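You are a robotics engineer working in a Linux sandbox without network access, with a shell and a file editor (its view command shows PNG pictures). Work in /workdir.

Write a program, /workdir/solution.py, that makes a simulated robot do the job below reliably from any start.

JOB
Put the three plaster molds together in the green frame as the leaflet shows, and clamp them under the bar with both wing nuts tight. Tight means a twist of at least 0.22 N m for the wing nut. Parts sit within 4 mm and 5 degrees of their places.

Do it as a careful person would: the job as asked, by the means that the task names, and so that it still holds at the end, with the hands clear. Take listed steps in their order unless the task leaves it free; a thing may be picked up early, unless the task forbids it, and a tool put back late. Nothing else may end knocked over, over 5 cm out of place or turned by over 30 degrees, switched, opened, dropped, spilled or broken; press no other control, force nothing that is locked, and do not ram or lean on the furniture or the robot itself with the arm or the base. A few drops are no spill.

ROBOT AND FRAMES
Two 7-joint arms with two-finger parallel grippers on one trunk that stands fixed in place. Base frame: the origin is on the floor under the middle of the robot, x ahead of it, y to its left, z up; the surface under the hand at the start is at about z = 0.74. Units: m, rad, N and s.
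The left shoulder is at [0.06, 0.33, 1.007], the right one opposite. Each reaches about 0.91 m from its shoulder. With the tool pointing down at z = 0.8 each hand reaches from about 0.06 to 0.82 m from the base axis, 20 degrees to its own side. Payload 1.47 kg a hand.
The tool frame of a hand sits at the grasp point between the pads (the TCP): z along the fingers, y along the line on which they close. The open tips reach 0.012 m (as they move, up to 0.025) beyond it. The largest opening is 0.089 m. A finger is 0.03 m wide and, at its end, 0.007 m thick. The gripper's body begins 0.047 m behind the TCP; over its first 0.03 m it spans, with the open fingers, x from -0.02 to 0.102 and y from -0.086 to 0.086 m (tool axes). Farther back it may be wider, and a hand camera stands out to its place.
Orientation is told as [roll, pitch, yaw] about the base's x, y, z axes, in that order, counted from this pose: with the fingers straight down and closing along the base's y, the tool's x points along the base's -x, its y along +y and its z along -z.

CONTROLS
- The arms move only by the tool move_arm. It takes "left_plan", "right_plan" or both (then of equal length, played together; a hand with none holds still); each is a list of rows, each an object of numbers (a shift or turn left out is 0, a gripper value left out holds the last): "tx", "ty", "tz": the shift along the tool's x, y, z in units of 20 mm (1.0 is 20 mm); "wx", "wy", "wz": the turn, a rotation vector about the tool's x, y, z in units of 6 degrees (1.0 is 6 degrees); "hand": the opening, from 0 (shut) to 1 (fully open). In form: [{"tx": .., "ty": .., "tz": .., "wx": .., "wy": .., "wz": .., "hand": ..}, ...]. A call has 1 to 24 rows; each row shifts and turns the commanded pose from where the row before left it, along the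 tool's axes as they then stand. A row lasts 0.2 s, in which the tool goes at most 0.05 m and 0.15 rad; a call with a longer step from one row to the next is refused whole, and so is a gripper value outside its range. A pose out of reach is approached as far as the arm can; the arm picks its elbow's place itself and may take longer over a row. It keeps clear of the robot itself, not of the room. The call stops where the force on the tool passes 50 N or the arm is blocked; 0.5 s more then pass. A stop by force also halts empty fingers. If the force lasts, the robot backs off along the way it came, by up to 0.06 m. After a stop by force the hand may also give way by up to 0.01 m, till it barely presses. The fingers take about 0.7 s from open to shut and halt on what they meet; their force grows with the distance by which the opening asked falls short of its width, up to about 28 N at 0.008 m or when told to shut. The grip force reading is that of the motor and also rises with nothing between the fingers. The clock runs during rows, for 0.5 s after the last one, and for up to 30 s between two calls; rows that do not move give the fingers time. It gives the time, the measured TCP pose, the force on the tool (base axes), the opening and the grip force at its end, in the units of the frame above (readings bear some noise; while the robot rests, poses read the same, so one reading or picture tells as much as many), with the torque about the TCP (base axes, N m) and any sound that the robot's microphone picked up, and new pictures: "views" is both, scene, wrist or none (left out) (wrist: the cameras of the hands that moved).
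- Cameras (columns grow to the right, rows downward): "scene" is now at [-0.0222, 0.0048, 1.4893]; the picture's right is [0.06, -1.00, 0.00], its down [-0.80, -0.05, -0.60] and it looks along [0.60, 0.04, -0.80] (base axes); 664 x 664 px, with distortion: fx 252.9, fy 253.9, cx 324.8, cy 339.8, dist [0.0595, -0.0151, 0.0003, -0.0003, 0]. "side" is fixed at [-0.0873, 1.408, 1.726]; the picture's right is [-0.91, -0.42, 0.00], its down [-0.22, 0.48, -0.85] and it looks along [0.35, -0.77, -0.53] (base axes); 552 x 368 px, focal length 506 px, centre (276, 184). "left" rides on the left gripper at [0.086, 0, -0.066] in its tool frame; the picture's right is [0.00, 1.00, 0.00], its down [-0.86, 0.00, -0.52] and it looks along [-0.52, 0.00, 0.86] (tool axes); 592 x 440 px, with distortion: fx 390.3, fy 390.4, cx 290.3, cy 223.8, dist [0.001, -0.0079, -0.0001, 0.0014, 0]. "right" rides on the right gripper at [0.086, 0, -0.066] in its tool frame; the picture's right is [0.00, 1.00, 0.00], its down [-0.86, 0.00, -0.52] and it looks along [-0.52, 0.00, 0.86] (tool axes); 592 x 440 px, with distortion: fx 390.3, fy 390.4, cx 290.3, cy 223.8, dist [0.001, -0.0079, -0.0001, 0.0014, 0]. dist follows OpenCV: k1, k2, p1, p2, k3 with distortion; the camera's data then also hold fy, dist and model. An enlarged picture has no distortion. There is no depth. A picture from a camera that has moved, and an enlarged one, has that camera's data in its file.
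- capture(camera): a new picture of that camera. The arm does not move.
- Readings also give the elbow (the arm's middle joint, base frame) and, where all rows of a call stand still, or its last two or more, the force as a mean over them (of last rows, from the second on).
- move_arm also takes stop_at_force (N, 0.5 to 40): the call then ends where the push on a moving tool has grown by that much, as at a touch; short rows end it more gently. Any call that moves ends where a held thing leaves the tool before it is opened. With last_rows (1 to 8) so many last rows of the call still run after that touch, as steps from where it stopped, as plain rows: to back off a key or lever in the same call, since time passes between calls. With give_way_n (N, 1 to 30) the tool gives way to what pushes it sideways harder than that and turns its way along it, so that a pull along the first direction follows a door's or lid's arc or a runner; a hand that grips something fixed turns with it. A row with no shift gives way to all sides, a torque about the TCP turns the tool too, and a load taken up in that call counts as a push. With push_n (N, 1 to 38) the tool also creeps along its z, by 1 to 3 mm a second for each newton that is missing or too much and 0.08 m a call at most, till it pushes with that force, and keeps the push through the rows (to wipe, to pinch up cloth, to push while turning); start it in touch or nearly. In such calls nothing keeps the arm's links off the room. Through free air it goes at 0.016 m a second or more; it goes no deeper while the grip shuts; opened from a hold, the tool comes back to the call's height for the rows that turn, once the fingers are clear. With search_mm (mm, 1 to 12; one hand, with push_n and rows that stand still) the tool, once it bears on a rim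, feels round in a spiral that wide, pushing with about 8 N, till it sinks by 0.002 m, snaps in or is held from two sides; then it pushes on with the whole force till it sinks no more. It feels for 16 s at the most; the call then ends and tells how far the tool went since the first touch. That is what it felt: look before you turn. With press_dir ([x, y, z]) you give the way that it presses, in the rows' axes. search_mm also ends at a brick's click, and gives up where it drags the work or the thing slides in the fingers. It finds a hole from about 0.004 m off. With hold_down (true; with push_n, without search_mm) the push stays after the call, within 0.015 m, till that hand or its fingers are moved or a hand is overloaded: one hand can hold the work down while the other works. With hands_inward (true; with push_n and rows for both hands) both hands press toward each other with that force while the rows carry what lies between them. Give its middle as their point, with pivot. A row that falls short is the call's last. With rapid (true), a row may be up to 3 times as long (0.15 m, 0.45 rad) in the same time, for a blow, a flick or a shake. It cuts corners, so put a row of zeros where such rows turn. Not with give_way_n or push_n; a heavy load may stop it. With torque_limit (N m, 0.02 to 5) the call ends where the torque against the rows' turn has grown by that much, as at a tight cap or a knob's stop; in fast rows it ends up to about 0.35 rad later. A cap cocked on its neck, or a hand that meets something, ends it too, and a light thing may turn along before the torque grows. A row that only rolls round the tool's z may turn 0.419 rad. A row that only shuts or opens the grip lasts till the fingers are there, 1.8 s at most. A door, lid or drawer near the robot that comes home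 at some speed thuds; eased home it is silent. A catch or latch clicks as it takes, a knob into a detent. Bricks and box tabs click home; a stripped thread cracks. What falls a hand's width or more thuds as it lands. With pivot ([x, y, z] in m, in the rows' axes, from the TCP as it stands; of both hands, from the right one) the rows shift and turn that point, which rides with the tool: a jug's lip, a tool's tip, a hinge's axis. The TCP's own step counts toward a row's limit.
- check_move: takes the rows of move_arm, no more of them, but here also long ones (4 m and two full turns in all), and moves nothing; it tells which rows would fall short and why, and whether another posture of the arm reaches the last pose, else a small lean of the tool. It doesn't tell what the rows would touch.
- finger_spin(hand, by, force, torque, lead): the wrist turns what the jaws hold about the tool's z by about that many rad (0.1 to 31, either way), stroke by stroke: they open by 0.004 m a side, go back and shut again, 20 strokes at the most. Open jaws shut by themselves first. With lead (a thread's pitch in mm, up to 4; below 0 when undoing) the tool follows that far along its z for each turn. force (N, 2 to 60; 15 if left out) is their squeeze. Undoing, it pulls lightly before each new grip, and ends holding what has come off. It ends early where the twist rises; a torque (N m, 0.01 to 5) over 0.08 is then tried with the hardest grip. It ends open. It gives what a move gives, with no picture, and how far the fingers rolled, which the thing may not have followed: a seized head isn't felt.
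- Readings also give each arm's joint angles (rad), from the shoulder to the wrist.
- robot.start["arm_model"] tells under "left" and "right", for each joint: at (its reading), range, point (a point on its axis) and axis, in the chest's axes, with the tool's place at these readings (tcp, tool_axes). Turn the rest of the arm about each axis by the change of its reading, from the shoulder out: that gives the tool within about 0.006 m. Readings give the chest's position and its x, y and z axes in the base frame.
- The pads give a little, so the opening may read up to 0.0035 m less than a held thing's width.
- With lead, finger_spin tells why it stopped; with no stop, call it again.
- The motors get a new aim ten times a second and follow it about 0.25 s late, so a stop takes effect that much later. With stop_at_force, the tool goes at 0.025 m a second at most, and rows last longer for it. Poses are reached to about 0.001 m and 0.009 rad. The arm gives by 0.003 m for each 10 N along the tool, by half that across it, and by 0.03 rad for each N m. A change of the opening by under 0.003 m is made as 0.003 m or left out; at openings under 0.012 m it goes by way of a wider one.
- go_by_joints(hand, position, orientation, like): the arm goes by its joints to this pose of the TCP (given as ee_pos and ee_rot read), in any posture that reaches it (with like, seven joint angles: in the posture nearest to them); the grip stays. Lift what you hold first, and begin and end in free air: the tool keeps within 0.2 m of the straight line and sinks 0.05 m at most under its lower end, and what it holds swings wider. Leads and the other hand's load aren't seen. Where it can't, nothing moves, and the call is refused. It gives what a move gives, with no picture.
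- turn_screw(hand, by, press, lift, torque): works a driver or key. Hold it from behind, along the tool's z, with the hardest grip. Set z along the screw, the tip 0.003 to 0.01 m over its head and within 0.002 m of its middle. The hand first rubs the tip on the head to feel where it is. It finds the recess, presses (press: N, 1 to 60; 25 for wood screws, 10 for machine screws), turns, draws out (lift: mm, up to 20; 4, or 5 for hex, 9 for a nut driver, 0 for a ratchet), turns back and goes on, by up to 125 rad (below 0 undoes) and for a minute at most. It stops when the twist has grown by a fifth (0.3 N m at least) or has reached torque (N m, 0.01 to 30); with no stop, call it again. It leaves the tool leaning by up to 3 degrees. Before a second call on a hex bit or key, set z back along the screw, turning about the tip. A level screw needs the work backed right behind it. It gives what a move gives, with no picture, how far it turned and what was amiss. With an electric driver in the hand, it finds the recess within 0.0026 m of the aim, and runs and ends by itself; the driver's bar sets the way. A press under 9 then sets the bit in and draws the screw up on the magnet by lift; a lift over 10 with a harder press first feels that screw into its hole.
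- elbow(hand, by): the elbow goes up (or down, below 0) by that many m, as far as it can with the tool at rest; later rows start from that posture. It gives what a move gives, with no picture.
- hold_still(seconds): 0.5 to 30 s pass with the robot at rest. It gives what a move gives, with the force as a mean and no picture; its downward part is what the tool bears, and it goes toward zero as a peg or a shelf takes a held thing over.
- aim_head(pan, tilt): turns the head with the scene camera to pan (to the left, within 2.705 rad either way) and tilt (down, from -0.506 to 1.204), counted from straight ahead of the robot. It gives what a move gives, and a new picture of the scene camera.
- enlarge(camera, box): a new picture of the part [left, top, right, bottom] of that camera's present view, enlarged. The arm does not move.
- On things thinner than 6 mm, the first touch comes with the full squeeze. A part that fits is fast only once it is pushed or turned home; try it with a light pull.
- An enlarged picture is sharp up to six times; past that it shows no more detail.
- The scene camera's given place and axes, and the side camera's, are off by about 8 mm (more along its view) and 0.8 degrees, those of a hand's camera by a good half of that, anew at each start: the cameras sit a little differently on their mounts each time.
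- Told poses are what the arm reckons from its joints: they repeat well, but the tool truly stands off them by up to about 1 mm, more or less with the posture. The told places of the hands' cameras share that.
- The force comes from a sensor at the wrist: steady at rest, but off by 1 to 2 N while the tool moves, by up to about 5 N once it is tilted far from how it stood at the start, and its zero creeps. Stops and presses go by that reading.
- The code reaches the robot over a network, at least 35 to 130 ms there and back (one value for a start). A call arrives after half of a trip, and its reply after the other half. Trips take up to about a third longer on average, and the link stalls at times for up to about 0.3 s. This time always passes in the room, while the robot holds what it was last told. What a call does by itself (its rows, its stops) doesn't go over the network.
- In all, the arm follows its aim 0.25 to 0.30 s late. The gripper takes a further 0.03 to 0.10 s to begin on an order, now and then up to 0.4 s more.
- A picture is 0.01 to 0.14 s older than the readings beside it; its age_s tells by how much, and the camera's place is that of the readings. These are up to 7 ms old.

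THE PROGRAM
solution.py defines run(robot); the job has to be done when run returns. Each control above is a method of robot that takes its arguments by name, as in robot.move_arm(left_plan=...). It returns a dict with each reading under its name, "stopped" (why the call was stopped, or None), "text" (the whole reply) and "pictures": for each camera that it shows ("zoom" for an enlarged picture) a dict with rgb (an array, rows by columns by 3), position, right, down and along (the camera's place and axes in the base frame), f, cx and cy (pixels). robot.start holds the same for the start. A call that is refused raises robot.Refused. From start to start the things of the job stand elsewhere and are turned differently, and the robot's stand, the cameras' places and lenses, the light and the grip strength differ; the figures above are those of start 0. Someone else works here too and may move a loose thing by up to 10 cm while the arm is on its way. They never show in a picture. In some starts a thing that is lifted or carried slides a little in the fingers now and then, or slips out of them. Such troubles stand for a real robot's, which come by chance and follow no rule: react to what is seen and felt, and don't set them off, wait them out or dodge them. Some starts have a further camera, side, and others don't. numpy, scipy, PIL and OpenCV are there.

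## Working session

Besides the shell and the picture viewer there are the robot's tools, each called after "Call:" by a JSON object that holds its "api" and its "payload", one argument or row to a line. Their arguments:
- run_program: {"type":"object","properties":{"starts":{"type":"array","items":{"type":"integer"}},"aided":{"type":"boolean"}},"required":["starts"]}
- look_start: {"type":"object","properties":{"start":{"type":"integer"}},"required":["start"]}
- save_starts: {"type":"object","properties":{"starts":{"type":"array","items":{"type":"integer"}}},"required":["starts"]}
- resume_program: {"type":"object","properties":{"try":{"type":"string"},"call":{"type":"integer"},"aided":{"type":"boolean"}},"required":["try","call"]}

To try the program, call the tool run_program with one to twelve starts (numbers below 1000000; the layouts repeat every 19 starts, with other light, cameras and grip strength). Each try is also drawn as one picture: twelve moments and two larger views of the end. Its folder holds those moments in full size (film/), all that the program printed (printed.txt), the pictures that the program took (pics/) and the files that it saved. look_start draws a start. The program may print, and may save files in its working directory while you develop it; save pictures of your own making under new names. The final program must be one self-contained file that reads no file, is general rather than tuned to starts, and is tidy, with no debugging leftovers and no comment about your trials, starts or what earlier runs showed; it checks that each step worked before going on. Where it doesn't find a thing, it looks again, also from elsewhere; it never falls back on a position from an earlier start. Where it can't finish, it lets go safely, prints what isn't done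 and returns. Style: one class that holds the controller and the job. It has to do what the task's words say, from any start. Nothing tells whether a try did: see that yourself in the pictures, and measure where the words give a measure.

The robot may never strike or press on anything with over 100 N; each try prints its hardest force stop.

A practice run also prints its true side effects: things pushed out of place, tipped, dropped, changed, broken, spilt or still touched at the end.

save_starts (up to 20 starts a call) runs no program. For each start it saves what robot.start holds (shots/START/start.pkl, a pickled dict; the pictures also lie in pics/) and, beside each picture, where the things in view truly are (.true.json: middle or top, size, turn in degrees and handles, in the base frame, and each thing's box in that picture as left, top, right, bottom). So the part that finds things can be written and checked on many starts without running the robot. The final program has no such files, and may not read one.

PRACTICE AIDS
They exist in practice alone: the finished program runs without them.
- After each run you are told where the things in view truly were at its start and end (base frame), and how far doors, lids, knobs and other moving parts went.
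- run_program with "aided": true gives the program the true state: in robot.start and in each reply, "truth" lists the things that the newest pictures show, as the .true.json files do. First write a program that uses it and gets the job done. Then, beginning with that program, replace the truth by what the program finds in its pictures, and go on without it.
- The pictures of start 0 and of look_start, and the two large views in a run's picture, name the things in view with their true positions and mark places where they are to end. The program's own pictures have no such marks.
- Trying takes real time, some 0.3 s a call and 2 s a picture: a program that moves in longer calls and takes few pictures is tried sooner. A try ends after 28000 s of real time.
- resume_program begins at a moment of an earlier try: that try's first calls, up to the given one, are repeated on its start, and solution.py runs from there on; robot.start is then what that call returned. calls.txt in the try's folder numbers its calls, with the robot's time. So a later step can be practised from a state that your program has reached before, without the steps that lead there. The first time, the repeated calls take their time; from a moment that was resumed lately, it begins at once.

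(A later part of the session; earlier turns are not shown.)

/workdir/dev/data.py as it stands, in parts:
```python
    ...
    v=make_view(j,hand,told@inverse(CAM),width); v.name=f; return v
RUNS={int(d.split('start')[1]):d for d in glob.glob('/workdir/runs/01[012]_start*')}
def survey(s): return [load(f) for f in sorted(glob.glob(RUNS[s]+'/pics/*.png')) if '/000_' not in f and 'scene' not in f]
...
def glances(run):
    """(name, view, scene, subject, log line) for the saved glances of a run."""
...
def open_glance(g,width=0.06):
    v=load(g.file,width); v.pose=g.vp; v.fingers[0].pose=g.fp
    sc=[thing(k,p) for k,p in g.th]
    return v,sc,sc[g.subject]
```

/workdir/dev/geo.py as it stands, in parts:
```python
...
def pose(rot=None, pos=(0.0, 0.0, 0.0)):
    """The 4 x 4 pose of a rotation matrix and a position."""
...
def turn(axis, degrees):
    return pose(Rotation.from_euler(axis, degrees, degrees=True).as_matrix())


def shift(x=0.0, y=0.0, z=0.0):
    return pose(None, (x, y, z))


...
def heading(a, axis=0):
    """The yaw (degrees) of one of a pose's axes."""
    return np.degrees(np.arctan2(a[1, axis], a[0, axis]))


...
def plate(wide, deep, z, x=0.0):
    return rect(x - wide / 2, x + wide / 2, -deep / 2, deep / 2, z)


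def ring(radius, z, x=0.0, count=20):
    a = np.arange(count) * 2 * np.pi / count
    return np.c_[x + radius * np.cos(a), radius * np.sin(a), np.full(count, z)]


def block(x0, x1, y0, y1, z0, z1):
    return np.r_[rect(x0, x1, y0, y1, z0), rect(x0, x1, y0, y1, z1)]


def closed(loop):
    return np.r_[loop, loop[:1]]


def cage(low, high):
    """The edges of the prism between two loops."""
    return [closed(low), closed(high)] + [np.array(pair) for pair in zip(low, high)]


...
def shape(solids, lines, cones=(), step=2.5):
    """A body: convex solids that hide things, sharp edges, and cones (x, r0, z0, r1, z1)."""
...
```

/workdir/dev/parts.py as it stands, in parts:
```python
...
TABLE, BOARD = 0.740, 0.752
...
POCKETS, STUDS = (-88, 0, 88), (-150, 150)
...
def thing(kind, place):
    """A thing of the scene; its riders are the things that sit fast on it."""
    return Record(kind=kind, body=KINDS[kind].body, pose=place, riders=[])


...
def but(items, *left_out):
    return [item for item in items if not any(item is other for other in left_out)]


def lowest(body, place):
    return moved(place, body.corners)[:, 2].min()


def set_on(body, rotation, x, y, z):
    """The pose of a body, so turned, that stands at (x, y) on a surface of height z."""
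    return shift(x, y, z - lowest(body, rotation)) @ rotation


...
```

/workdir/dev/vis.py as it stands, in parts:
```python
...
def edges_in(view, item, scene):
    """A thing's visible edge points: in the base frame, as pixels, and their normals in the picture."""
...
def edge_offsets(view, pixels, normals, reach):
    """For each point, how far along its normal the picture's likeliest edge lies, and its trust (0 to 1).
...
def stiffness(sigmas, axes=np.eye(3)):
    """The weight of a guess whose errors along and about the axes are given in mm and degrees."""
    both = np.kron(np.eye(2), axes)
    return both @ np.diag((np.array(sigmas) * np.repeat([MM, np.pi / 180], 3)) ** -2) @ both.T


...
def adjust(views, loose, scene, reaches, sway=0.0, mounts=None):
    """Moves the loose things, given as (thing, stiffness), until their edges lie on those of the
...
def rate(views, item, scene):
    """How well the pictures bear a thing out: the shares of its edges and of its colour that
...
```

```bash
cd /workdir/dev && cat > /tmp/fd.py <<'E'
from data import *
def frame(P):
    g=Record(**P)
    solids, lines = [block(-168, 168, -56, 56, g.z0+.5, g.z1-.5)], cage(plate(2*g.L, 2*g.W, g.z0), plate(2*g.L1, 2*g.W1, g.z1))
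    for x in (-g.px,0,g.px):
        for s in (-1, 1):
            solids.append(block(x + g.ix * s, x + g.ox * s, -g.oy, g.oy, 0, g.zr))
            solids.append(block(x - g.ox, x + g.ox, g.iy * s, g.oy * s, 0, g.zr))
        lines += [closed(plate(2*a, 2*b, z, x)) for a,b in ((g.ix,g.iy),(g.ox,g.oy)) for z in (g.zf, g.zr)]
    solids += [np.r_[ring(4, 0, x, 8), ring(4, 139, x, 8)] for x in STUDS]
    lines += [closed(ring(3, g.top, x, 8)) for x in (-g.sx,g.sx)]
    return shape(solids, lines, [(x, g.r, 20, g.r, 137) for x in (-g.sx,g.sx)], 4)
D=[]
for run,y in (('015_start2',.05),('015_start3',0.0),('013_start1',-.05)):
    for n,g in list(glances('/workdir/runs/'+run).items())[:50]:
        v,sc,it=open_glance(g,0.052 if 'held' in g.line or run[:3]=='013' else 0.066)
        f=thing('frame',shift(.51 if y<0 else .46,y,BOARD)@turn('z',-90))
        if rate([v],f,sc[1:]).length<1.1: continue
        adjust([v],[(f,stiffness([2,2,2,.01,.01,.5]))],sc[1:],(7,6,5,4,3,3))
        r=rate([v],f,sc[1:])
        if r.edges>0.45: D.append((v,sc[1:],f.pose))
D=D[::2]; print(len(D), np.round([np.mean([d[2][2,3] for d in D])-BOARD,np.std([d[2][2,3] for d in D])],4))
def score(P):
    b=frame(P); tot=0;n=0; dz=[]
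    for v,sc,p in D:
        f=thing('frame',p); f.body=b; adjust([v],[(f,stiffness([2,2,2,.01,.01,.5]))],sc,(4,4))
        _,px,nr=edges_in(v,f,sc); o,t=edge_offsets(v,px,nr,5)
        tot+=np.exp(-0.5*(o/0.9)**2)[t>0.1].sum(); n+=len(o); dz.append((f.pose[2,3]-BOARD)*1000)
    return tot/n,np.median(dz)
P=dict(z0=0,z1=10,W=56,W1=56,L=168,L1=168,ix=27.5,ox=30.5,iy=43.5,oy=46.5,zr=15,zf=10,px=88,sx=150,r=4,top=139)
print(score(P))
for it in range(2):
  for k in P:
    ds=(-1,-0.5,0,0.5,1); r=[score({**P,k:P[k]+d}) for d in ds]
    P[k]+=ds[int(np.argmax([x[0] for x in r]))]; print(k,round(P[k],2),np.round([x[0] for x in r],4).tolist(),round(r[2][1],2),flush=True)
E
timeout 570 ./py /tmp/fd.py
```

```text
43 [0. 0.]
(np.float64(0.6060569021790915), np.float64(0.03661851909864122))
z0 1 [0.6099, 0.6072, 0.6061, 0.6067, 0.6111] 0.04
z1 10.5 [0.5887, 0.6024, 0.6112, 0.6118, 0.5949] 0.0
W 55 [0.6614, 0.6442, 0.6118, 0.6061, 0.6151] -0.14
W1 55.5 [0.6019, 0.6742, 0.6614, 0.6113, 0.5578] -0.1
L 167 [0.6763, 0.6747, 0.6742, 0.6736, 0.6741] 0.14
L1 167.5 [0.6782, 0.6807, 0.6763, 0.6656, 0.6622] 0.14
ix 27.5 [0.6669, 0.663, 0.6807, 0.675, 0.6606] 0.35
ox 30.5 [0.6186, 0.6643, 0.6807, 0.6725, 0.6191] 0.35
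iy 43.0 [0.6962, 0.698, 0.6807, 0.6697, 0.6642] 0.35
oy 46.5 [0.6066, 0.649, 0.6981, 0.6844, 0.6251] 0.37
zr 15.5 [0.6327, 0.6742, 0.6981, 0.7012, 0.6785] 0.37
zf 9.5 [0.7034, 0.7034, 0.7012, 0.6976, 0.6742] 0.19
px 87.5 [0.6769, 0.7061, 0.7034, 0.6878, 0.6627] 0.1
sx 150 [0.6968, 0.7024, 0.7061, 0.6968, 0.6911] 0.41
r 4 [0.7048, 0.7025, 0.7061, 0.6848, 0.6704] 0.41
top 138 [0.7068, 0.7068, 0.7061, 0.7062, 0.7059] 0.41
z0 2 [0.707, 0.707, 0.7068, 0.7069, 0.707] 0.41
z1 10.5 [0.6736, 0.6943, 0.707, 0.6985, 0.6505] 0.43
W 55 [0.7065, 0.7068, 0.707, 0.6842, 0.6268] 0.43
W1 55.5 [0.5747, 0.6323, 0.707, 0.6579, 0.5727] 0.43
L 166.5 [0.7073, 0.7073, 0.707, 0.7048, 0.7035] 0.43
L1 167.5 [0.6899, 0.7049, 0.7073, 0.6997, 0.6852] 0.43
ix 28.0 [0.6879, 0.6822, 0.7073, 0.719, 0.6848] 0.43
ox 30.5 [0.655, 0.6889, 0.7189, 0.6959, 0.6584] 0.54
iy 43.0 [0.6933, 0.7068, 0.7189, 0.708, 0.7] 0.54
oy 46.5 [0.6458, 0.6685, 0.7189, 0.7145, 0.657] 0.54
zr 15.5 [0.6715, 0.703, 0.7189, 0.7097, 0.6828] 0.54
zf 9.5 [0.7189, 0.7189, 0.7189, 0.707, 0.6929] 0.54
px 87.5 [0.6818, 0.6663, 0.7189, 0.7185, 0.6992] 0.54
sx 150 [0.7116, 0.7152, 0.7189, 0.7092, 0.704] 0.54
r 3 [0.72, 0.7172, 0.7189, 0.6981, 0.6832] 0.54
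top 137.5 [0.72, 0.72, 0.72, 0.72, 0.7193] 0.58
```

```bash
cd /workdir/runs && grep -n "twist\|TIGHT\|regrip\|thread\|stop" 013_start1/log.txt | tail -95 | cut -c1-150; sed -n '/def twist/,/the whole/p' /tmp/job_before.py
```

```text
1199:  stop stopped in row 7 (right hand): the force on the tool changed by as much as was asked; the commanded pose now lies on the row's line, as fa
1201:  stop stopped in row 1 (right hand): the force on the tool changed by as much as was asked; the commanded pose now lies on the row's line, as fa
1202:  thread True [0.1 0.  0. ] -76.2991135617543
1203:  regrip 0.004 [-0.6  1.5  0.3] [-0.12 -0.05  0.02] 0.929
1204:  regrip 0.004 [-0.6  0.2  0.4] [-0.06 -0.06  0.02] 0.9286
1205:  regrip 0.004 [-0.6  1.5  0. ] [-0.07 -0.05  0.02] 0.9278
1206:  regrip 0.004 [-0.3  0.   0.6] [-0.1  -0.02  0.  ] 0.9276
1207:  regrip 0.004 [-0.6  1.3  0.5] [-0.08 -0.05  0.03] 0.9269
1208:  regrip 0.004 [-0.8  1.   0.4] [-0.03  0.01  0.02] 0.9256
1209:  regrip 0.004 [-0.5 -1.   0.1] [-0.07 -0.04  0.03] 0.9256
1210:  regrip 0.004 [-0.9  0.6  0.7] [-0.13 -0.11  0.02] 0.9251
1240:  stop stopped in row 10 (right hand): the force on the tool changed by as much as was asked; the commanded pose now lies on the row's line, as f
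1243:  stop stopped in row 7 (right hand): the held thing left the tool; the commanded pose is now the measured one [-0.6  0.1  0.5] [0.02 0.   0.08]
1269:  stop stopped in row 10 (left hand): the force on the tool changed by as much as was asked; the commanded pose now lies on the row's line, as fa
1472:  stop stopped in row 9 (right hand): the force on the tool changed by as much as was asked; the commanded pose now lies on the row's line, as fa
1479:  stop stopped in row 12 (right hand): the force on the tool changed by as much as was asked; the commanded pose now lies on the row's line, as f
1504:  stop stopped in row 8 (right hand): the force on the tool changed by as much as was asked; the commanded pose now lies on the row's line, as fa
1506:  stop stopped in row 4 (right hand): the force on the tool changed by as much as was asked; the commanded pose now lies on the row's line, as fa
1507:  thread True [0. 0. 0.] -75.89804310516271
1509:  regrip 0.004 [ 1.1 -1.8  0.4] [-0.18 -0.02 -0.01] 0.9281
1511:  regrip 0.004 [ 1.1 -2.1  0.2] [-0.15 -0.07 -0.02] 0.9276
1513:  regrip 0.004 [ 0.3 -1.8  0.2] [-0.18 -0.14 -0.02] 0.9265
1514:  regrip 0.004 [ 0.6 -1.7  0.2] [-0.19 -0.08 -0.02] 0.926
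1515:  regrip 0.004 [ 0.9 -1.7  0.3] [-0.17  0.   -0.03] 0.9256
1516:  regrip 0.004 [ 1.2 -2.  -0.2] [-0.18 -0.01 -0.04] 0.925
1517:  regrip 0.004 [-1.1 -2.2 -0.3] [-0.14 -0.06 -0.01] 0.9241
1518:  regrip 0.004 [ 0.3 -1.8  0.5] [-0.18 -0.05 -0.04] 0.9242
1523:TIGHTEN nut [509.3, 100.4, 897.3] yaw -165.1 tilt 0.6 R0.67/0.69/1.21 0.08
1529:  twist 29.9 0.03 0.04 0.004
1530:  twist 59.9 0.04 0.04 0.004
1531:  twist 90.0 0.04 0.04 0.004
1532:  twist 119.7 0.04 0.03 0.004
1533:  regrip 0.004 [-1.4  0.8  0.6] [-0.06  0.09  0.  ] 0.9245
1534:  twist 149.7 0.0 0.04 0.004
1535:  twist 179.9 0.04 0.03 0.004
1536:  twist 209.9 0.03 0.04 0.004
1537:  twist 239.8 0.04 0.05 0.004
1538:  twist 269.8 0.05 0.04 0.004
1539:  twist 299.9 0.04 0.04 0.004
1541:  regrip 0.004 [-1.5  0.3  0.3] [-0.03  0.12  0.  ] 0.9231
1542:  twist 330.3 0.0 0.05 0.004
1543:  twist 360.1 0.05 0.04 0.004
1544:  twist 390.2 0.04 0.04 0.004
1545:  twist 420.1 0.04 0.04 0.004
1546:  twist 450.4 0.04 0.04 0.004
1547:  twist 480.1 0.04 0.05 0.004
1549:  regrip 0.004 [0.  0.7 0.5] [-0.11  0.03  0.03] 0.9224
1550:  twist 510.2 0.03 0.0 0.004
1551:  twist 540.1 0.0 0.03 0.004
1552:  twist 570.1 0.03 0.04 0.004
1553:  twist 600.2 0.04 0.04 0.004
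1554:  twist 630.5 0.04 0.05 0.004
1555:  twist 660.2 0.05 0.05 0.004
1557:  regrip 0.004 [0.6 0.3 0.3] [-0.07  0.1   0.02] 0.922
1558:  twist 690.1 0.02 0.03 0.004
1559:  twist 720.3 0.03 0.05 0.004
1560:  twist 750.4 0.05 0.08 0.004
1561:  stop stopped in row 7 (left hand): the torque grew by the amount asked; the commanded pose is now the measured one [-1.2  1.1  0.5] [-0.05  0.0
1562:  twist 765.7 0.08 -0.05 0.004
1563:TIGHTEN nut [508.2, -201.4, 899.7] yaw -155.8 tilt 0.9 R0.71/0.86/0.77 0.08
1571:  twist 30.0 0.03 0.04 0.004
1572:  twist 59.9 0.04 0.03 0.004
1573:  twist 90.0 0.03 0.06 0.004
1574:  regrip 0.004 [-3.3 -1.7  0.9] [-0.09  0.05  0.02] 0.9262
1575:  twist 119.6 0.02 0.06 0.004
1576:  twist 150.1 0.06 0.06 0.004
1577:  twist 179.7 0.06 0.06 0.004
1578:  twist 209.8 0.06 0.07 0.004
1579:  twist 239.8 0.07 0.09 0.004
1580:TIGHTEN nut [508.6, -198.9, 898.6] yaw 144.3 tilt 0.9 R0.71/0.86/0.77 0.2
1586:  twist 30.1 0.06 0.1 0.004
1587:  regrip 0.004 [-2.9 -1.3  1.4] [-0.02  0.03  0.03] 0.9249
1588:  twist 60.2 0.03 0.12 0.004
1589:  twist 89.9 0.12 0.14 0.004
1590:  twist 119.8 0.14 0.15 0.004
1591:  twist 150.1 0.15 0.18 0.004
1592:  twist 179.7 0.18 0.21 0.004
1593:TIGHTEN nut [511.0, 100.9, 895.8] yaw 148.8 tilt 0.9 R0.67/0.69/1.21 0.2
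1600:  stop stopped in row 2 (left hand): the torque grew by the amount asked; the commanded pose is now the measured one [1.5 1.1 2.1] [0.13 0.31 0.0
1601:  twist 0.2 0.06 0.05 0.004
1602:TIGHTEN nut [511.7, 99.8, 894.9] yaw 148.8 tilt 0.3 R0.67/0.69/1.21 0.32
1608:  stop stopped in row 2 (left hand): the torque grew by the amount asked; the commanded pose is now the measured one [1.9 1.4 0.7] [-0.2  -0.2   
1609:  twist 0.5 0.02 0.21 0.004
1610:TIGHTEN nut [506.9, -200.4, 895.0] yaw 144.5 tilt 0.9 R0.71/0.86/0.77 0.32
1616:  twist 29.7 -0.01 0.2 0.004
1617:  regrip 0.004 [-2.9 -1.1  1. ] [-0.04  0.03  0.11] 0.924
1618:  twist 59.3 0.11 0.26 0.004
1619:  twist 89.3 0.26 0.25 0.004
1620:  twist 119.1 0.25 0.3 0.0044
1621:  twist 149.1 0.3 0.35 0.0044
1622:TIGHTEN nut [509.0, -199.6, 896.6] yaw 175.5 tilt 0.8 R0.71/0.86/0.77 0.32
1628:  twist 29.2 0.1 0.36 0.0044
1629:TIGHTEN nut [513.6, 101.2, 897.7] yaw 148.3 tilt 0.4 R0.67/0.69/1.21 0.32
1637:  stop stopped in row 3 (left hand): the torque grew by the amount asked; the commanded pose is now the measured one [1.9 0.9 0.7] [0.1  0.37 0.2
1638:  twist 0.3 0.05 0.22 0.004
    def twist(self, hand, torque):
        """Turns the nut in the fingers until it resists with the torque; gives the degrees it went."""
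        turned = 0.0
        for _ in range(40):
            if self.stroke_left(hand) < 40:
                self.regrip(hand)
            start, rest = self.tool(hand), self.reply[hand + "_ft_torque"][2]
            free = self.roll(hand, 30, 3, torque_limit=torque)
            turned += apart(start, self.tool(hand))[1]
            LOG("  twist", round(turned, 1), rest, self.reply[hand + "_ft_torque"][2], self.opening(hand))  #DBG
            if not free or abs(self.reply[hand + "_ft_torque"][2]) > torque:
                break
        return turned

    def tighten(self):
        nuts = [item for item in self.frame.riders if item.kind == "nut"]
        for torque in (0.08, 0.2, 0.32, 0.32):
            for nut in nuts:
                site = self.site(nut)
                holds = holds_at(site, self.chains, nut.pose, by_either_hand(GRASPS["nut"][:2]))
                LOG("TIGHTEN", show(nut), torque)  #DBG
                if not holds or not self.reach_for(nut, holds[0]):
                    raise RuntimeError("a nut can't be gripped")
                hand = holds[0].hand
                self.load = Record(item=nut, seat=inverse(holds[0].tool), width=0.004)
                self.twist(hand, torque)
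                self.let_go(hand)
            nuts.reverse()

    # ------------------------------------------------------------ the whole
```

```bash
cd /workdir/dev && cat > /tmp/nr.py <<'E'
from data import *
for run in ('015_start2','015_start3'):
    out=[]
    for n,g in glances('/workdir/runs/'+run).items():
        if 'held' in g.line or g.th[g.subject][0]!='nut': continue
        v,sc,it=open_glance(g,0.06)
        if abs(it.pose[2,2])>0.9: continue
        fits=[]
        for rest in ((119,0),(97,0),(97,15),(97,-15)):
            R=turn('xy',rest); R=turn('z',heading(it.pose,2)-heading(R,2))@R
            f=thing('nut',set_on(it.body,R,*it.pose[:2,3],BOARD)); 
            adjust([v],[(f,stiffness([4,4,1.5,.01,.01,6]))],but(sc,it),(12,9,7,5,4,3)); r0=rate([v],f,but(sc,it)).edges
            adjust([v],[(f,stiffness([4,4,1.5,5,5,6]))],but(sc,it),(6,5,4,3,3,3)); r=rate([v],f,but(sc,it)).edges
            fits.append((r,r0,rest,f))
        b=max(fits,key=lambda x:x[0]); u=b[3].pose[2,:3]
        print(n,np.round([x[1] for x in fits],2),'free %.2f'%b[0],'tilt %.1f roll %.1f low %.1f'%(np.degrees(np.arccos(u[2])),np.degrees(np.arcsin(u[0]*np.sign(u[1]))),1000*(lowest(it.body,b[3].pose)-BOARD)))
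E
./py /tmp/nr.py | awk 'NR%2==0' | head -70
```

```text
g084 [0.57 0.59 0.44 0.63] free 0.70 tilt 97.2 roll 12.6 low -1.3
g087 [0.53 0.54 0.45 0.57] free 0.69 tilt 97.3 roll 10.9 low -0.8
g090 [0.72 0.57 0.57 0.52] free 0.72 tilt 119.2 roll -1.1 low -1.6
g093 [0.88 0.57 0.54 0.53] free 0.91 tilt 121.5 roll -1.6 low -1.2
g096 [0.65 0.64 0.67 0.52] free 0.74 tilt 97.8 roll -11.4 low -0.8
g099 [0.76 0.59 0.54 0.55] free 0.80 tilt 121.2 roll 0.2 low -1.2
g102 [0.6  0.64 0.69 0.52] free 0.71 tilt 97.8 roll -11.3 low -0.5
g105 [0.67 0.61 0.64 0.55] free 0.73 tilt 97.6 roll -11.1 low -0.7
g108 [0.55 0.57 0.55 0.51] free 0.68 tilt 96.9 roll -10.3 low -0.8
g111 [0.75 0.6  0.55 0.55] free 0.77 tilt 120.2 roll 0.1 low -1.4
g114 [0.63 0.62 0.66 0.5 ] free 0.69 tilt 98.0 roll -11.3 low -0.7
g117 [0.57 0.58 0.6  0.52] free 0.71 tilt 97.4 roll -10.7 low -0.7
g120 [0.57 0.56 0.57 0.49] free 0.69 tilt 97.2 roll -10.6 low -0.8
g123 [0.52 0.54 0.44 0.62] free 0.68 tilt 96.4 roll 6.7 low -1.2
g126 [0.53 0.53 0.46 0.58] free 0.71 tilt 97.4 roll 10.8 low -0.9
g129 [0.59 0.62 0.49 0.66] free 0.69 tilt 98.3 roll 12.6 low -1.3
g132 [0.77 0.58 0.55 0.52] free 0.78 tilt 121.2 roll -0.2 low -1.0
g135 [0.61 0.6  0.49 0.62] free 0.67 tilt 98.0 roll 12.0 low -0.4
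g138 [0.5  0.54 0.46 0.58] free 0.67 tilt 96.8 roll 11.0 low -0.8
g141 [0.52 0.51 0.43 0.54] free 0.68 tilt 97.3 roll 10.3 low -0.9
g144 [0.35 0.48 0.41 0.34] free 0.48 tilt 97.7 roll 1.7 low 1.3
g151 [0.46 0.47 0.45 0.47] free 0.47 tilt 98.2 roll 14.9 low 0.2
g154 [0.36 0.43 0.37 0.42] free 0.47 tilt 94.0 roll 12.9 low 0.2
g156 [0.78 0.51 0.35 0.51] free 0.78 tilt 119.4 roll 0.1 low 0.5
g159 [0.93 0.61 0.57 0.53] free 0.93 tilt 119.5 roll -0.2 low 0.1
g072 [0.55 0.59 0.42 0.6 ] free 0.65 tilt 97.9 roll 11.8 low -0.1
g075 [0.51 0.64 0.51 0.65] free 0.67 tilt 95.0 roll 0.2 low -0.8
g078 [0.47 0.49 0.43 0.56] free 0.66 tilt 97.4 roll 11.3 low 0.0
g081 [0.63 0.66 0.49 0.7 ] free 0.76 tilt 98.9 roll 11.5 low -0.1
g084 [0.6  0.69 0.53 0.71] free 0.77 tilt 98.6 roll 11.2 low 0.2
g086 [0.94 0.63 0.58 0.54] free 0.95 tilt 119.8 roll -0.4 low -0.3
g089 [0.75 0.7  0.5  0.69] free 0.79 tilt 99.9 roll 11.6 low -0.3
g092 [0.51 0.71 0.77 0.47] free 0.79 tilt 98.9 roll -12.9 low -0.1
g095 [0.65 0.66 0.7  0.51] free 0.75 tilt 98.7 roll -11.8 low 0.1
g098 [0.66 0.71 0.71 0.56] free 0.80 tilt 100.5 roll -4.3 low -1.9
g101 [0.92 0.6  0.51 0.55] free 0.94 tilt 120.7 roll -0.3 low -0.2
g104 [0.69 0.72 0.76 0.56] free 0.81 tilt 99.2 roll -5.1 low -1.4
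g107 [0.68 0.69 0.69 0.52] free 0.78 tilt 100.7 roll -4.6 low -1.9
g110 [0.92 0.6  0.5  0.54] free 0.92 tilt 118.9 roll -0.1 low -0.1
g113 [0.7  0.71 0.73 0.55] free 0.80 tilt 99.4 roll -12.0 low 0.0
g116 [0.91 0.61 0.56 0.54] free 0.94 tilt 121.1 roll -0.8 low -0.3
g119 [0.92 0.63 0.51 0.54] free 0.94 tilt 121.0 roll -0.4 low -0.2
g122 [0.66 0.73 0.73 0.54] free 0.79 tilt 99.1 roll -12.3 low 0.1
g125 [0.73 0.73 0.74 0.56] free 0.81 tilt 99.7 roll -5.4 low -1.8
g128 [0.68 0.69 0.71 0.51] free 0.77 tilt 98.7 roll -11.9 low 0.2
g131 [0.71 0.74 0.74 0.58] free 0.81 tilt 100.0 roll -5.0 low -2.0
g134 [0.65 0.7  0.72 0.52] free 0.79 tilt 100.3 roll -4.9 low -1.8
g137 [0.68 0.71 0.73 0.56] free 0.79 tilt 100.4 roll -4.0 low -1.3
g144 [0.71 0.66 0.5  0.7 ] free 0.76 tilt 100.3 roll 2.2 low -2.0
g146 [0.64 0.69 0.7  0.55] free 0.75 tilt 98.7 roll -11.1 low 0.3
```

```bash
cd /workdir/dev; wc *.py; cat geo.py parts.py kin.py
```

```text
    41    186   1898 base.py
    10     31    469 build.py
    33     93   2060 collect.py
    67    266   4054 data.py
    20    136   1126 dbg.py
    53    198   3596 dimfit.py
   149    642   5070 geo.py
   592   3277  30569 job.py
    92    655   5032 kin.py
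    31     68   1568 meas.py
    55    154   3293 models.py
    12     37    518 mont.py
   142    946   6351 parts.py
   340   2242  16967 plan.py
    14     57   1295 t1.py
   469   3313  24933 vis.py
   394   2840  21417 vis_old.py
    19    142   1149 x_track.py
  2533  15283 131365 total
from functools import lru_cache
from itertools import product
from types import SimpleNamespace as Record

import cv2
import numpy as np
from numpy.lib.stride_tricks import sliding_window_view
from scipy.spatial import ConvexHull
from scipy.spatial.transform import Rotation

MM = 0.001
UP = np.array([0.0, 0.0, 1.0])


# ---------------------------------------------------------------- poses

def pose(rot=None, pos=(0.0, 0.0, 0.0)):
    """The 4 x 4 pose of a rotation matrix and a position."""
    out = np.eye(4)
    if rot is not None:
        out[:3, :3] = rot
    out[:3, 3] = pos
    return out


def turn(axis, degrees):
    return pose(Rotation.from_euler(axis, degrees, degrees=True).as_matrix())


def shift(x=0.0, y=0.0, z=0.0):
    return pose(None, (x, y, z))


def inverse(a):
    return pose(a[:3, :3].T, -a[:3, :3].T @ a[:3, 3])


def moved(a, points):
    return points @ a[:3, :3].T + a[:3, 3]


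def from_twist(v):
    return pose(Rotation.from_rotvec(v[3:]).as_matrix(), v[:3])


def to_twist(a):
    return np.r_[a[:3, 3], Rotation.from_matrix(a[:3, :3]).as_rotvec()]


def apart(a, b):
    """Distance (m) and angle (degrees) between two poses."""
    v = to_twist(inverse(a) @ b)
    return np.linalg.norm(v[:3]), np.degrees(np.linalg.norm(v[3:]))


def heading(a, axis=0):
    """The yaw (degrees) of one of a pose's axes."""
    return np.degrees(np.arctan2(a[1, axis], a[0, axis]))


def unit(v):
    return v / (np.linalg.norm(v, axis=-1, keepdims=True) + 1e-12)


# ---------------------------------------------------------------- shapes (given in mm)

def rect(x0, x1, y0, y1, z):
    return np.array([[x0, y0, z], [x1, y0, z], [x1, y1, z], [x0, y1, z]], float)


def plate(wide, deep, z, x=0.0):
    return rect(x - wide / 2, x + wide / 2, -deep / 2, deep / 2, z)


def ring(radius, z, x=0.0, count=20):
    a = np.arange(count) * 2 * np.pi / count
    return np.c_[x + radius * np.cos(a), radius * np.sin(a), np.full(count, z)]


def block(x0, x1, y0, y1, z0, z1):
    return np.r_[rect(x0, x1, y0, y1, z0), rect(x0, x1, y0, y1, z1)]


def closed(loop):
    return np.r_[loop, loop[:1]]


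def cage(low, high):
    """The edges of the prism between two loops."""
    return [closed(low), closed(high)] + [np.array(pair) for pair in zip(low, high)]


def along_lines(lines, step):
    """Evenly spaced points on polylines, and the lines' directions there."""
    points, tangents = [np.zeros((0, 3))], [np.zeros((0, 3))]
    for line in lines:
        for a, b in zip(line[:-1], line[1:]):
            count = max(1, int(round(np.linalg.norm(b - a) / step)))
            points.append(a + np.outer((np.arange(count) + 0.5) / count, b - a))
            tangents.append(np.tile(unit(b - a), (count, 1)))
    return np.vstack(points), np.vstack(tangents)


def shape(solids, lines, cones=(), step=2.5):
    """A body: convex solids that hide things, sharp edges, and cones (x, r0, z0, r1, z1)."""
    solids = [s * MM for s in solids]
    faces = [np.unique(np.round(ConvexHull(s).equations, 6) + 0.0, axis=0) for s in solids]
    most = max(len(f) for f in faces)
    planes = np.stack([np.resize(f, (most, 4)) for f in faces], axis=1).astype(np.float32)
    points, tangents = along_lines(lines, step)
    corners = np.vstack(solids)
    return Record(solids=solids, planes=planes, points=points * MM, tangents=tangents, step=step * MM,
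                  cones=np.array(cones) * MM, corners=corners[ConvexHull(corners).vertices],
                  low=corners.min(0), high=corners.max(0), radius=np.linalg.norm(corners, axis=1).max())


def heights(body, points):
    """How far points lie over the body's planes, by plane, solid and point."""
    return body.planes[..., :3] @ points.T.astype(np.float32) + body.planes[..., 3:]


def clearance(body, points):
    """About how far points are from the body; below 0 within it."""
    return heights(body, points).max(0).min(0)


def hidden(body, points, eye, skin=0.3 * MM):
    """Which points the body hides from the eye (all in the body's frame)."""
    start = heights(body, points) + skin
    rise = heights(body, eye[None]) + skin - start
    entering = rise < 0
    cut = -start / (rise + 1e-12)
    enter, leave = (cut * entering).max(0).clip(0), np.where(entering, 1, cut).min(0).clip(None, 1)
    return (enter < leave).any(0)


def seen_edges(body, eye):
    """The edge points and their directions that an eye (in the body's frame) sees."""
    lines = []
    for x, r0, z0, r1, z1 in body.cones:
        out = eye[:2] - (x, 0.0)
        reach = (r0 + (r1 - r0) * (eye[2] - z0) / (z1 - z0)) / (np.linalg.norm(out) + 1e-9)
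        for side in (-1, 1) if abs(reach) < 1 else ():
            a = np.arctan2(out[1], out[0]) + side * np.arccos(reach)
            lines.append(np.array([[x + r * np.cos(a), r * np.sin(a), z] for r, z in ((r0, z0), (r1, z1))]))
    points, tangents = along_lines(lines, body.step)
    points, tangents = np.vstack([body.points, points]), np.vstack([body.tangents, tangents])
    keep = ~hidden(body, points, eye)
    return points[keep], tangents[keep]
from geo import *
# ---------------------------------------------------------------- the things

TABLE, BOARD = 0.740, 0.752
FLOORS = BOARD + np.array([-12, 0, 10, 27, 89, 113]) * MM
POCKETS, STUDS = (-88, 0, 88), (-150, 150)


def frame_shape():
    solids, lines = [block(-168, 168, -56, 56, 0, 10)], cage(plate(336, 112, 0), plate(336, 112, 10))
    for x in POCKETS:
        for s in (-1, 1):
            solids.append(block(x + 27.5 * s, x + 30.5 * s, -46.5, 46.5, 0, 15))
            solids.append(block(x - 30.5, x + 30.5, 43.5 * s, 46.5 * s, 0, 15))
        lines += [closed(plate(55 + rim, 87 + rim, z, x)) for rim in (0, 6) for z in (10, 15)]
    solids += [np.r_[ring(4, 0, x, 8), ring(4, 139, x, 8)] for x in STUDS]
    lines += [closed(ring(3, 139, x, 8)) for x in STUDS]
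    return shape(solids, lines, [(x, 4, 20, 4, 137) for x in STUDS], 4)


def bar_shape():
    low, high = plate(336, 44, -9), plate(336, 44, 9)
    holes = [ring(13.5, 9, x) for x in POCKETS] + [ring(5, 9, x, 12) for x in STUDS]
    return shape([np.r_[low, high]], cage(low, high) + [closed(hole) for hole in holes], step=4)


def dished(height, side):
    """Solids and edges of a mold block with the tenons' recess in its top (1) or bottom (-1)."""
    z = side * height / 2
    back, face = plate(52, 84, -z), plate(52, 84, z)
    rim, floor = plate(41, 73, z), plate(38, 70, z - 5 * side)
    walls = [np.vstack([loop[[i - 1, i]] for loop in (back, face, rim, floor)]) for i in range(4)]
    return walls + [np.r_[back, plate(52, 84, z - 5 * side)]], cage(back, face) + cage(rim, floor)


def foot_shape():
    return shape(*dished(22, 1))


def collar_shape():
    solids, lines = dished(24, -1)
    return shape(solids, lines + [closed(ring(13, 12)), closed(ring(8, -7))])


def half_shape():
    """A mold half: the cavity faces -y, its neck is up, the ridge is at +x."""
    cavity = [(10, -33), (14.5, -24), (16, -15), (15.6, -5), (7, 19.6), (8, 33)]
    outline = np.array([[-20, -21], [-26, -21], [-26, 21], [26, 21], [26, -21], [23.8, -21],
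                        [21.5, -23.3], [20, -21]], float)
    ends = [np.c_[outline, np.full(len(outline), z)] for z in (-28, 28)]
    solids = [block(-26, 26, -5, 21, -28, 28)]
    lines = ends + [np.array([ends[0][i], ends[1][i]]) for i in (1, 2, 3, 4, 6)]
    for s, bore in ((-1, cavity[0][0]), (1, cavity[-1][0])):
        root, tip = rect(-20, 20, -21, 15, 28 * s), rect(-18.5, 18.5, -21, 13.5, 33 * s)
        mouth = ring(bore, 33 * s, 0, 16)[:9] - (0, 21, 0)
        lines += [root[[1, 2, 3, 0]], np.r_[mouth[:1], tip[[1, 2, 3, 0]], mouth[::-1]]]
        lines += [np.array(pair) for pair in zip(root, tip)]
        lines.append(np.array([[s * r, -21, z] for r, z in cavity]))
        solids.append(block(16 * s, 26 * s, -21, 21, -28, 28))
        solids.append(np.r_[rect(-20, 20, bore - 21, 15, 27 * s), rect(-18.5, 18.5, bore - 21, 13.5, 33 * s)])
        solids += [np.r_[rect(e * bore, e * 20, -21, 15, 28 * s), rect(e * bore, e * 18.5, -21, 13.5, 33 * s)]
                   for e in (-1, 1)]
    return shape(solids, lines)


def nut_shape():
    """A wing nut; its origin is 12 mm over its base."""
    wing = [(8.7, -9.3), (14.9, -7.8), (23, 2.4), (21.8, 10.8), (14, 11.1), (7.3, 0.2)]
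    solids = [np.r_[ring(9.5, -12, 0, 12), ring(8.1, 0.2, 0, 12)]]
    lines = [closed(ring(r, z, 0, 14)) for r, z in ((9.5, -12), (8.1, 0.2), (4.85, 0.2), (4.85, -12))]
    for s in (-1, 1):
        faces = [np.array([[s * x, y, z] for x, z in wing]) for y in (-1.65, 1.65)]
        solids.append(np.vstack(faces))
        lines += faces
    return shape(solids, lines, [(0, 9.5, -12, 8.1, 0.2)], 1.5)


def board_shape():
    """The board, and the table's front edge before it."""
    low, high = plate(780, 330, -12), plate(780, 330, 0)
    return shape([np.r_[low, high]], cage(low, high) + [rect(-390, 390, -205, 0, -12)[:2]], step=8)


def leaflet_shape():
    """The leaflet leans back (+y) on its wedge."""
    face = np.array([[-213, 0, 0], [213, 0, 0], [213, 160, 256], [-213, 160, 256]], float)
    wedge = np.r_[rect(-205, 205, 2, 190, 0), [[-205, 95, 150], [205, 95, 150]]]
    return shape([np.r_[face, face + (0, 2, -1)], wedge], [closed(face)], step=8)


def kind_of(body, tint, count, rests=((0, 0),), usual=1, twin=True):
    """A kind of thing. Its rests are turns about its x and y, the usual ones first; a twin looks
    the same half a turn on."""
    return Record(body=body, tint=tint, count=count, rests=[turn("xy", rest) for rest in rests], usual=usual,
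                  spins=[turn("z", a) for a in ((0, 180) if twin else (0,))])


ON_ANY_FACE = ((0, 0), (180, 0), (90, 0), (0, 90), (-90, 0), (0, -90))
KINDS = {"frame": kind_of(frame_shape(), "green", 1),
         "board": kind_of(board_shape(), None, 1),
         "leaflet": kind_of(leaflet_shape(), "pale", 1, twin=False),
         "bar": kind_of(bar_shape(), "yellow", 1),
         "foot": kind_of(foot_shape(), "pale", 3, ON_ANY_FACE[:4]),
         "half": kind_of(half_shape(), "pale", 6, ON_ANY_FACE, twin=False),
         "collar": kind_of(collar_shape(), "pink", 3, ON_ANY_FACE[:4]),
         "nut": kind_of(nut_shape(), "pale", 2, ((0, 0), (119, 0), (97, 18), (97, -18), (180, 0)), 2)}


def thing(kind, place):
    """A thing of the scene; its riders are the things that sit fast on it."""
    return Record(kind=kind, body=KINDS[kind].body, pose=place, riders=[])


def set_pose(item, place):
    for rider in item.riders:
        rider.pose = place @ inverse(item.pose) @ rider.pose
    item.pose = place


def but(items, *left_out):
    return [item for item in items if not any(item is other for other in left_out)]


def lowest(body, place):
    return moved(place, body.corners)[:, 2].min()


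def set_on(body, rotation, x, y, z):
    """The pose of a body, so turned, that stands at (x, y) on a surface of height z."""
    return shift(x, y, z - lowest(body, rotation)) @ rotation


def slots(kind, xs, y, z, yaw=0):
    return kind, [shift(x * MM, y * MM, z * MM) @ turn("z", yaw) for x in xs]


STEPS = {"feet": slots("foot", POCKETS, 0, 21),
         "far halves": slots("half", POCKETS, 21, 60),
         "near halves": slots("half", POCKETS, -21, 60, 180),
         "collars": slots("collar", POCKETS, 0, 101),
         "bar": slots("bar", (0,), 0, 122),
         "wing nuts": slots("nut", STUDS, 0, 150)}
from geo import *
# ---------------------------------------------------------------- arms

TOOL_DOWN = turn("y", 180)
SIDE = {"left": 1, "right": -1}


def arm_chain(model, chest):
    """An arm's joint screws and tool pose in the base frame."""
    axes = unit(np.array(model["axis"])) @ chest[:3, :3].T
    tool = pose(Rotation.from_matrix(np.array(model["tool_axes"]).T).as_matrix(), model["tcp"])
    return Record(at=np.array(model["at"]), limits=np.array(model["range"]), axes=axes,
                  cross=np.array([np.cross(np.eye(3), a) for a in axes]),
                  points=moved(chest, np.array(model["point"])), tool=chest @ tool,
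                  sense=np.sign(np.dot(model["axis"][6], tool[:3, 2])))


def forward(chain, joints):
    """Tool poses, joint points and Jacobians for a batch of joint angles."""
    angle = (joints - chain.at)[..., None, None]
    spins = np.eye(3) + np.sin(angle) * chain.cross + (1 - np.cos(angle)) * (chain.cross @ chain.cross)
    links = np.tile(np.eye(4), (len(joints), 7, 1, 1))
    links[..., :3, :3] = spins
    links[..., :3, 3] = chain.points - np.einsum("bjik,jk->bji", spins, chain.points)
    for j in range(1, 7):
        links[:, j] = links[:, j - 1] @ links[:, j]
    axes = np.einsum("bjik,jk->bji", links[..., :3, :3], chain.axes)
    points = np.einsum("bjik,jk->bji", links[..., :3, :3], chain.points) + links[..., :3, 3]
    tools = links[:, 6] @ chain.tool
    jacobians = np.concatenate([np.cross(axes, tools[:, None, :3, 3] - points), axes], axis=2)
    return tools, points, jacobians.transpose(0, 2, 1)


def follow(chain, joints, goals, rounds):
    """Damped least squares towards the goals, the elbow rising; gives joints and what is left."""
    for _ in range(rounds + 1):
        tools, points, jac = forward(chain, joints)
        spin = Rotation.from_matrix(goals[:, :3, :3] @ tools[:, :3, :3].transpose(0, 2, 1)).as_rotvec()
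        error = np.c_[goals[:, :3, 3] - tools[:, :3, 3], spin]
        rise = np.zeros_like(joints)
        rise[:, :3] = np.cross(jac[:, 3:, :3].transpose(0, 2, 1), points[:, 3:4] - points[:, :3])[..., 2]
        pull = error - np.einsum("bij,bj->bi", jac, rise)
        pull = np.linalg.solve(jac @ jac.transpose(0, 2, 1) + 1e-4 * np.eye(6), pull[..., None])
        step = rise + (jac.transpose(0, 2, 1) @ pull)[..., 0]
        joints = joints + step / np.maximum(1.0, np.abs(step).max(1, keepdims=True) / 0.4)
    return joints, np.linalg.norm(error * (1, 1, 1, 0.2, 0.2, 0.2), axis=1)


def postures(chain, goals):
    """Elbow-up joint angles for tool poses, and the room (rad) that each leaves to the arm's limits."""
    out = goals[:, :3, 3] - 0.25 * goals[:, :3, 2] - chain.points[0]
    joints = np.tile([0.0, 0.1, 0.0, 1.9, 0.0, 1.1, 0.0], (len(goals), 1))
    joints[:, 0] = np.arctan2(out[:, 1], out[:, 0]) * np.sign(chain.axes[0, 2])
    spin = forward(chain, joints)[0][:, :3, :3].transpose(0, 2, 1) @ goals[:, :3, :3]
    joints[:, 6] = chain.sense * np.arctan2(spin[:, 1, 0] - spin[:, 0, 1], spin[:, 0, 0] + spin[:, 1, 1])
    joints, error = follow(chain, joints, goals, 14)
    joints = (joints + np.pi) % (2 * np.pi) - np.pi
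    room = np.minimum(joints - chain.limits[:, 0], chain.limits[:, 1] - joints) - (0, 0, 0, 0.1, 0.5, 0, 0.25)
    room[:, [3, 5]] = np.minimum(room[:, [3, 5]], joints[:, [3, 5]] - (0.45, 0.15))
    return joints, np.where(error < 0.003, room.min(1), -1.0)


def glide(start, goal, extra_turns=0, step=0.045, swing=0.14):
    """Poses from start to goal: straight, tipping the shortest way while rolling about the tool."""
    za, zb = start[:3, 2], goal[:3, 2]
    tip = unit(np.cross(za, zb)) * np.arccos(np.clip(za @ zb, -1, 1))
    rest = (Rotation.from_rotvec(tip).as_matrix() @ start[:3, :3]).T @ goal[:3, :3]
    roll = np.arctan2(rest[1, 0], rest[0, 0]) + 2 * np.pi * extra_turns
    way = goal[:3, 3] - start[:3, 3]
    count = int(max(np.linalg.norm(way) / step, np.hypot(np.linalg.norm(tip), roll) / swing)) + 1
    return [pose(Rotation.from_rotvec(s * tip).as_matrix() @ start[:3, :3], start[:3, 3] + s * way)
            @ turn("z", np.degrees(s * roll)) for s in np.arange(1, count + 1) / count]


def route(chain, joints, start, goal, **pace):
    """The glide to the goal that keeps the last joint in range, and the joints at its end."""
    options = []
    for turns in (0, -1, 1):
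        poses, end = glide(start, goal, turns, **pace), joints[None]
        for tool in poses[:-1:2] + poses[-1:]:
            end = follow(chain, end, tool[None], 1)[0]
        options.append((abs(end[0, 6]), poses, end[0]))
        if abs(end[0, 6]) < np.pi:
            break
    return min(options, key=lambda option: option[0])[1:]


def rows_of(start, poses):
    """The rows of move_arm that lead from start through the poses."""
    scale = np.repeat([0.02, np.radians(6)], 3)
    steps = [to_twist(inverse(a) @ b) / scale for a, b in zip([start] + poses[:-1], poses)]
    return [dict(zip(("tx", "ty", "tz", "wx", "wy", "wz"), map(float, step))) for step in steps]
```

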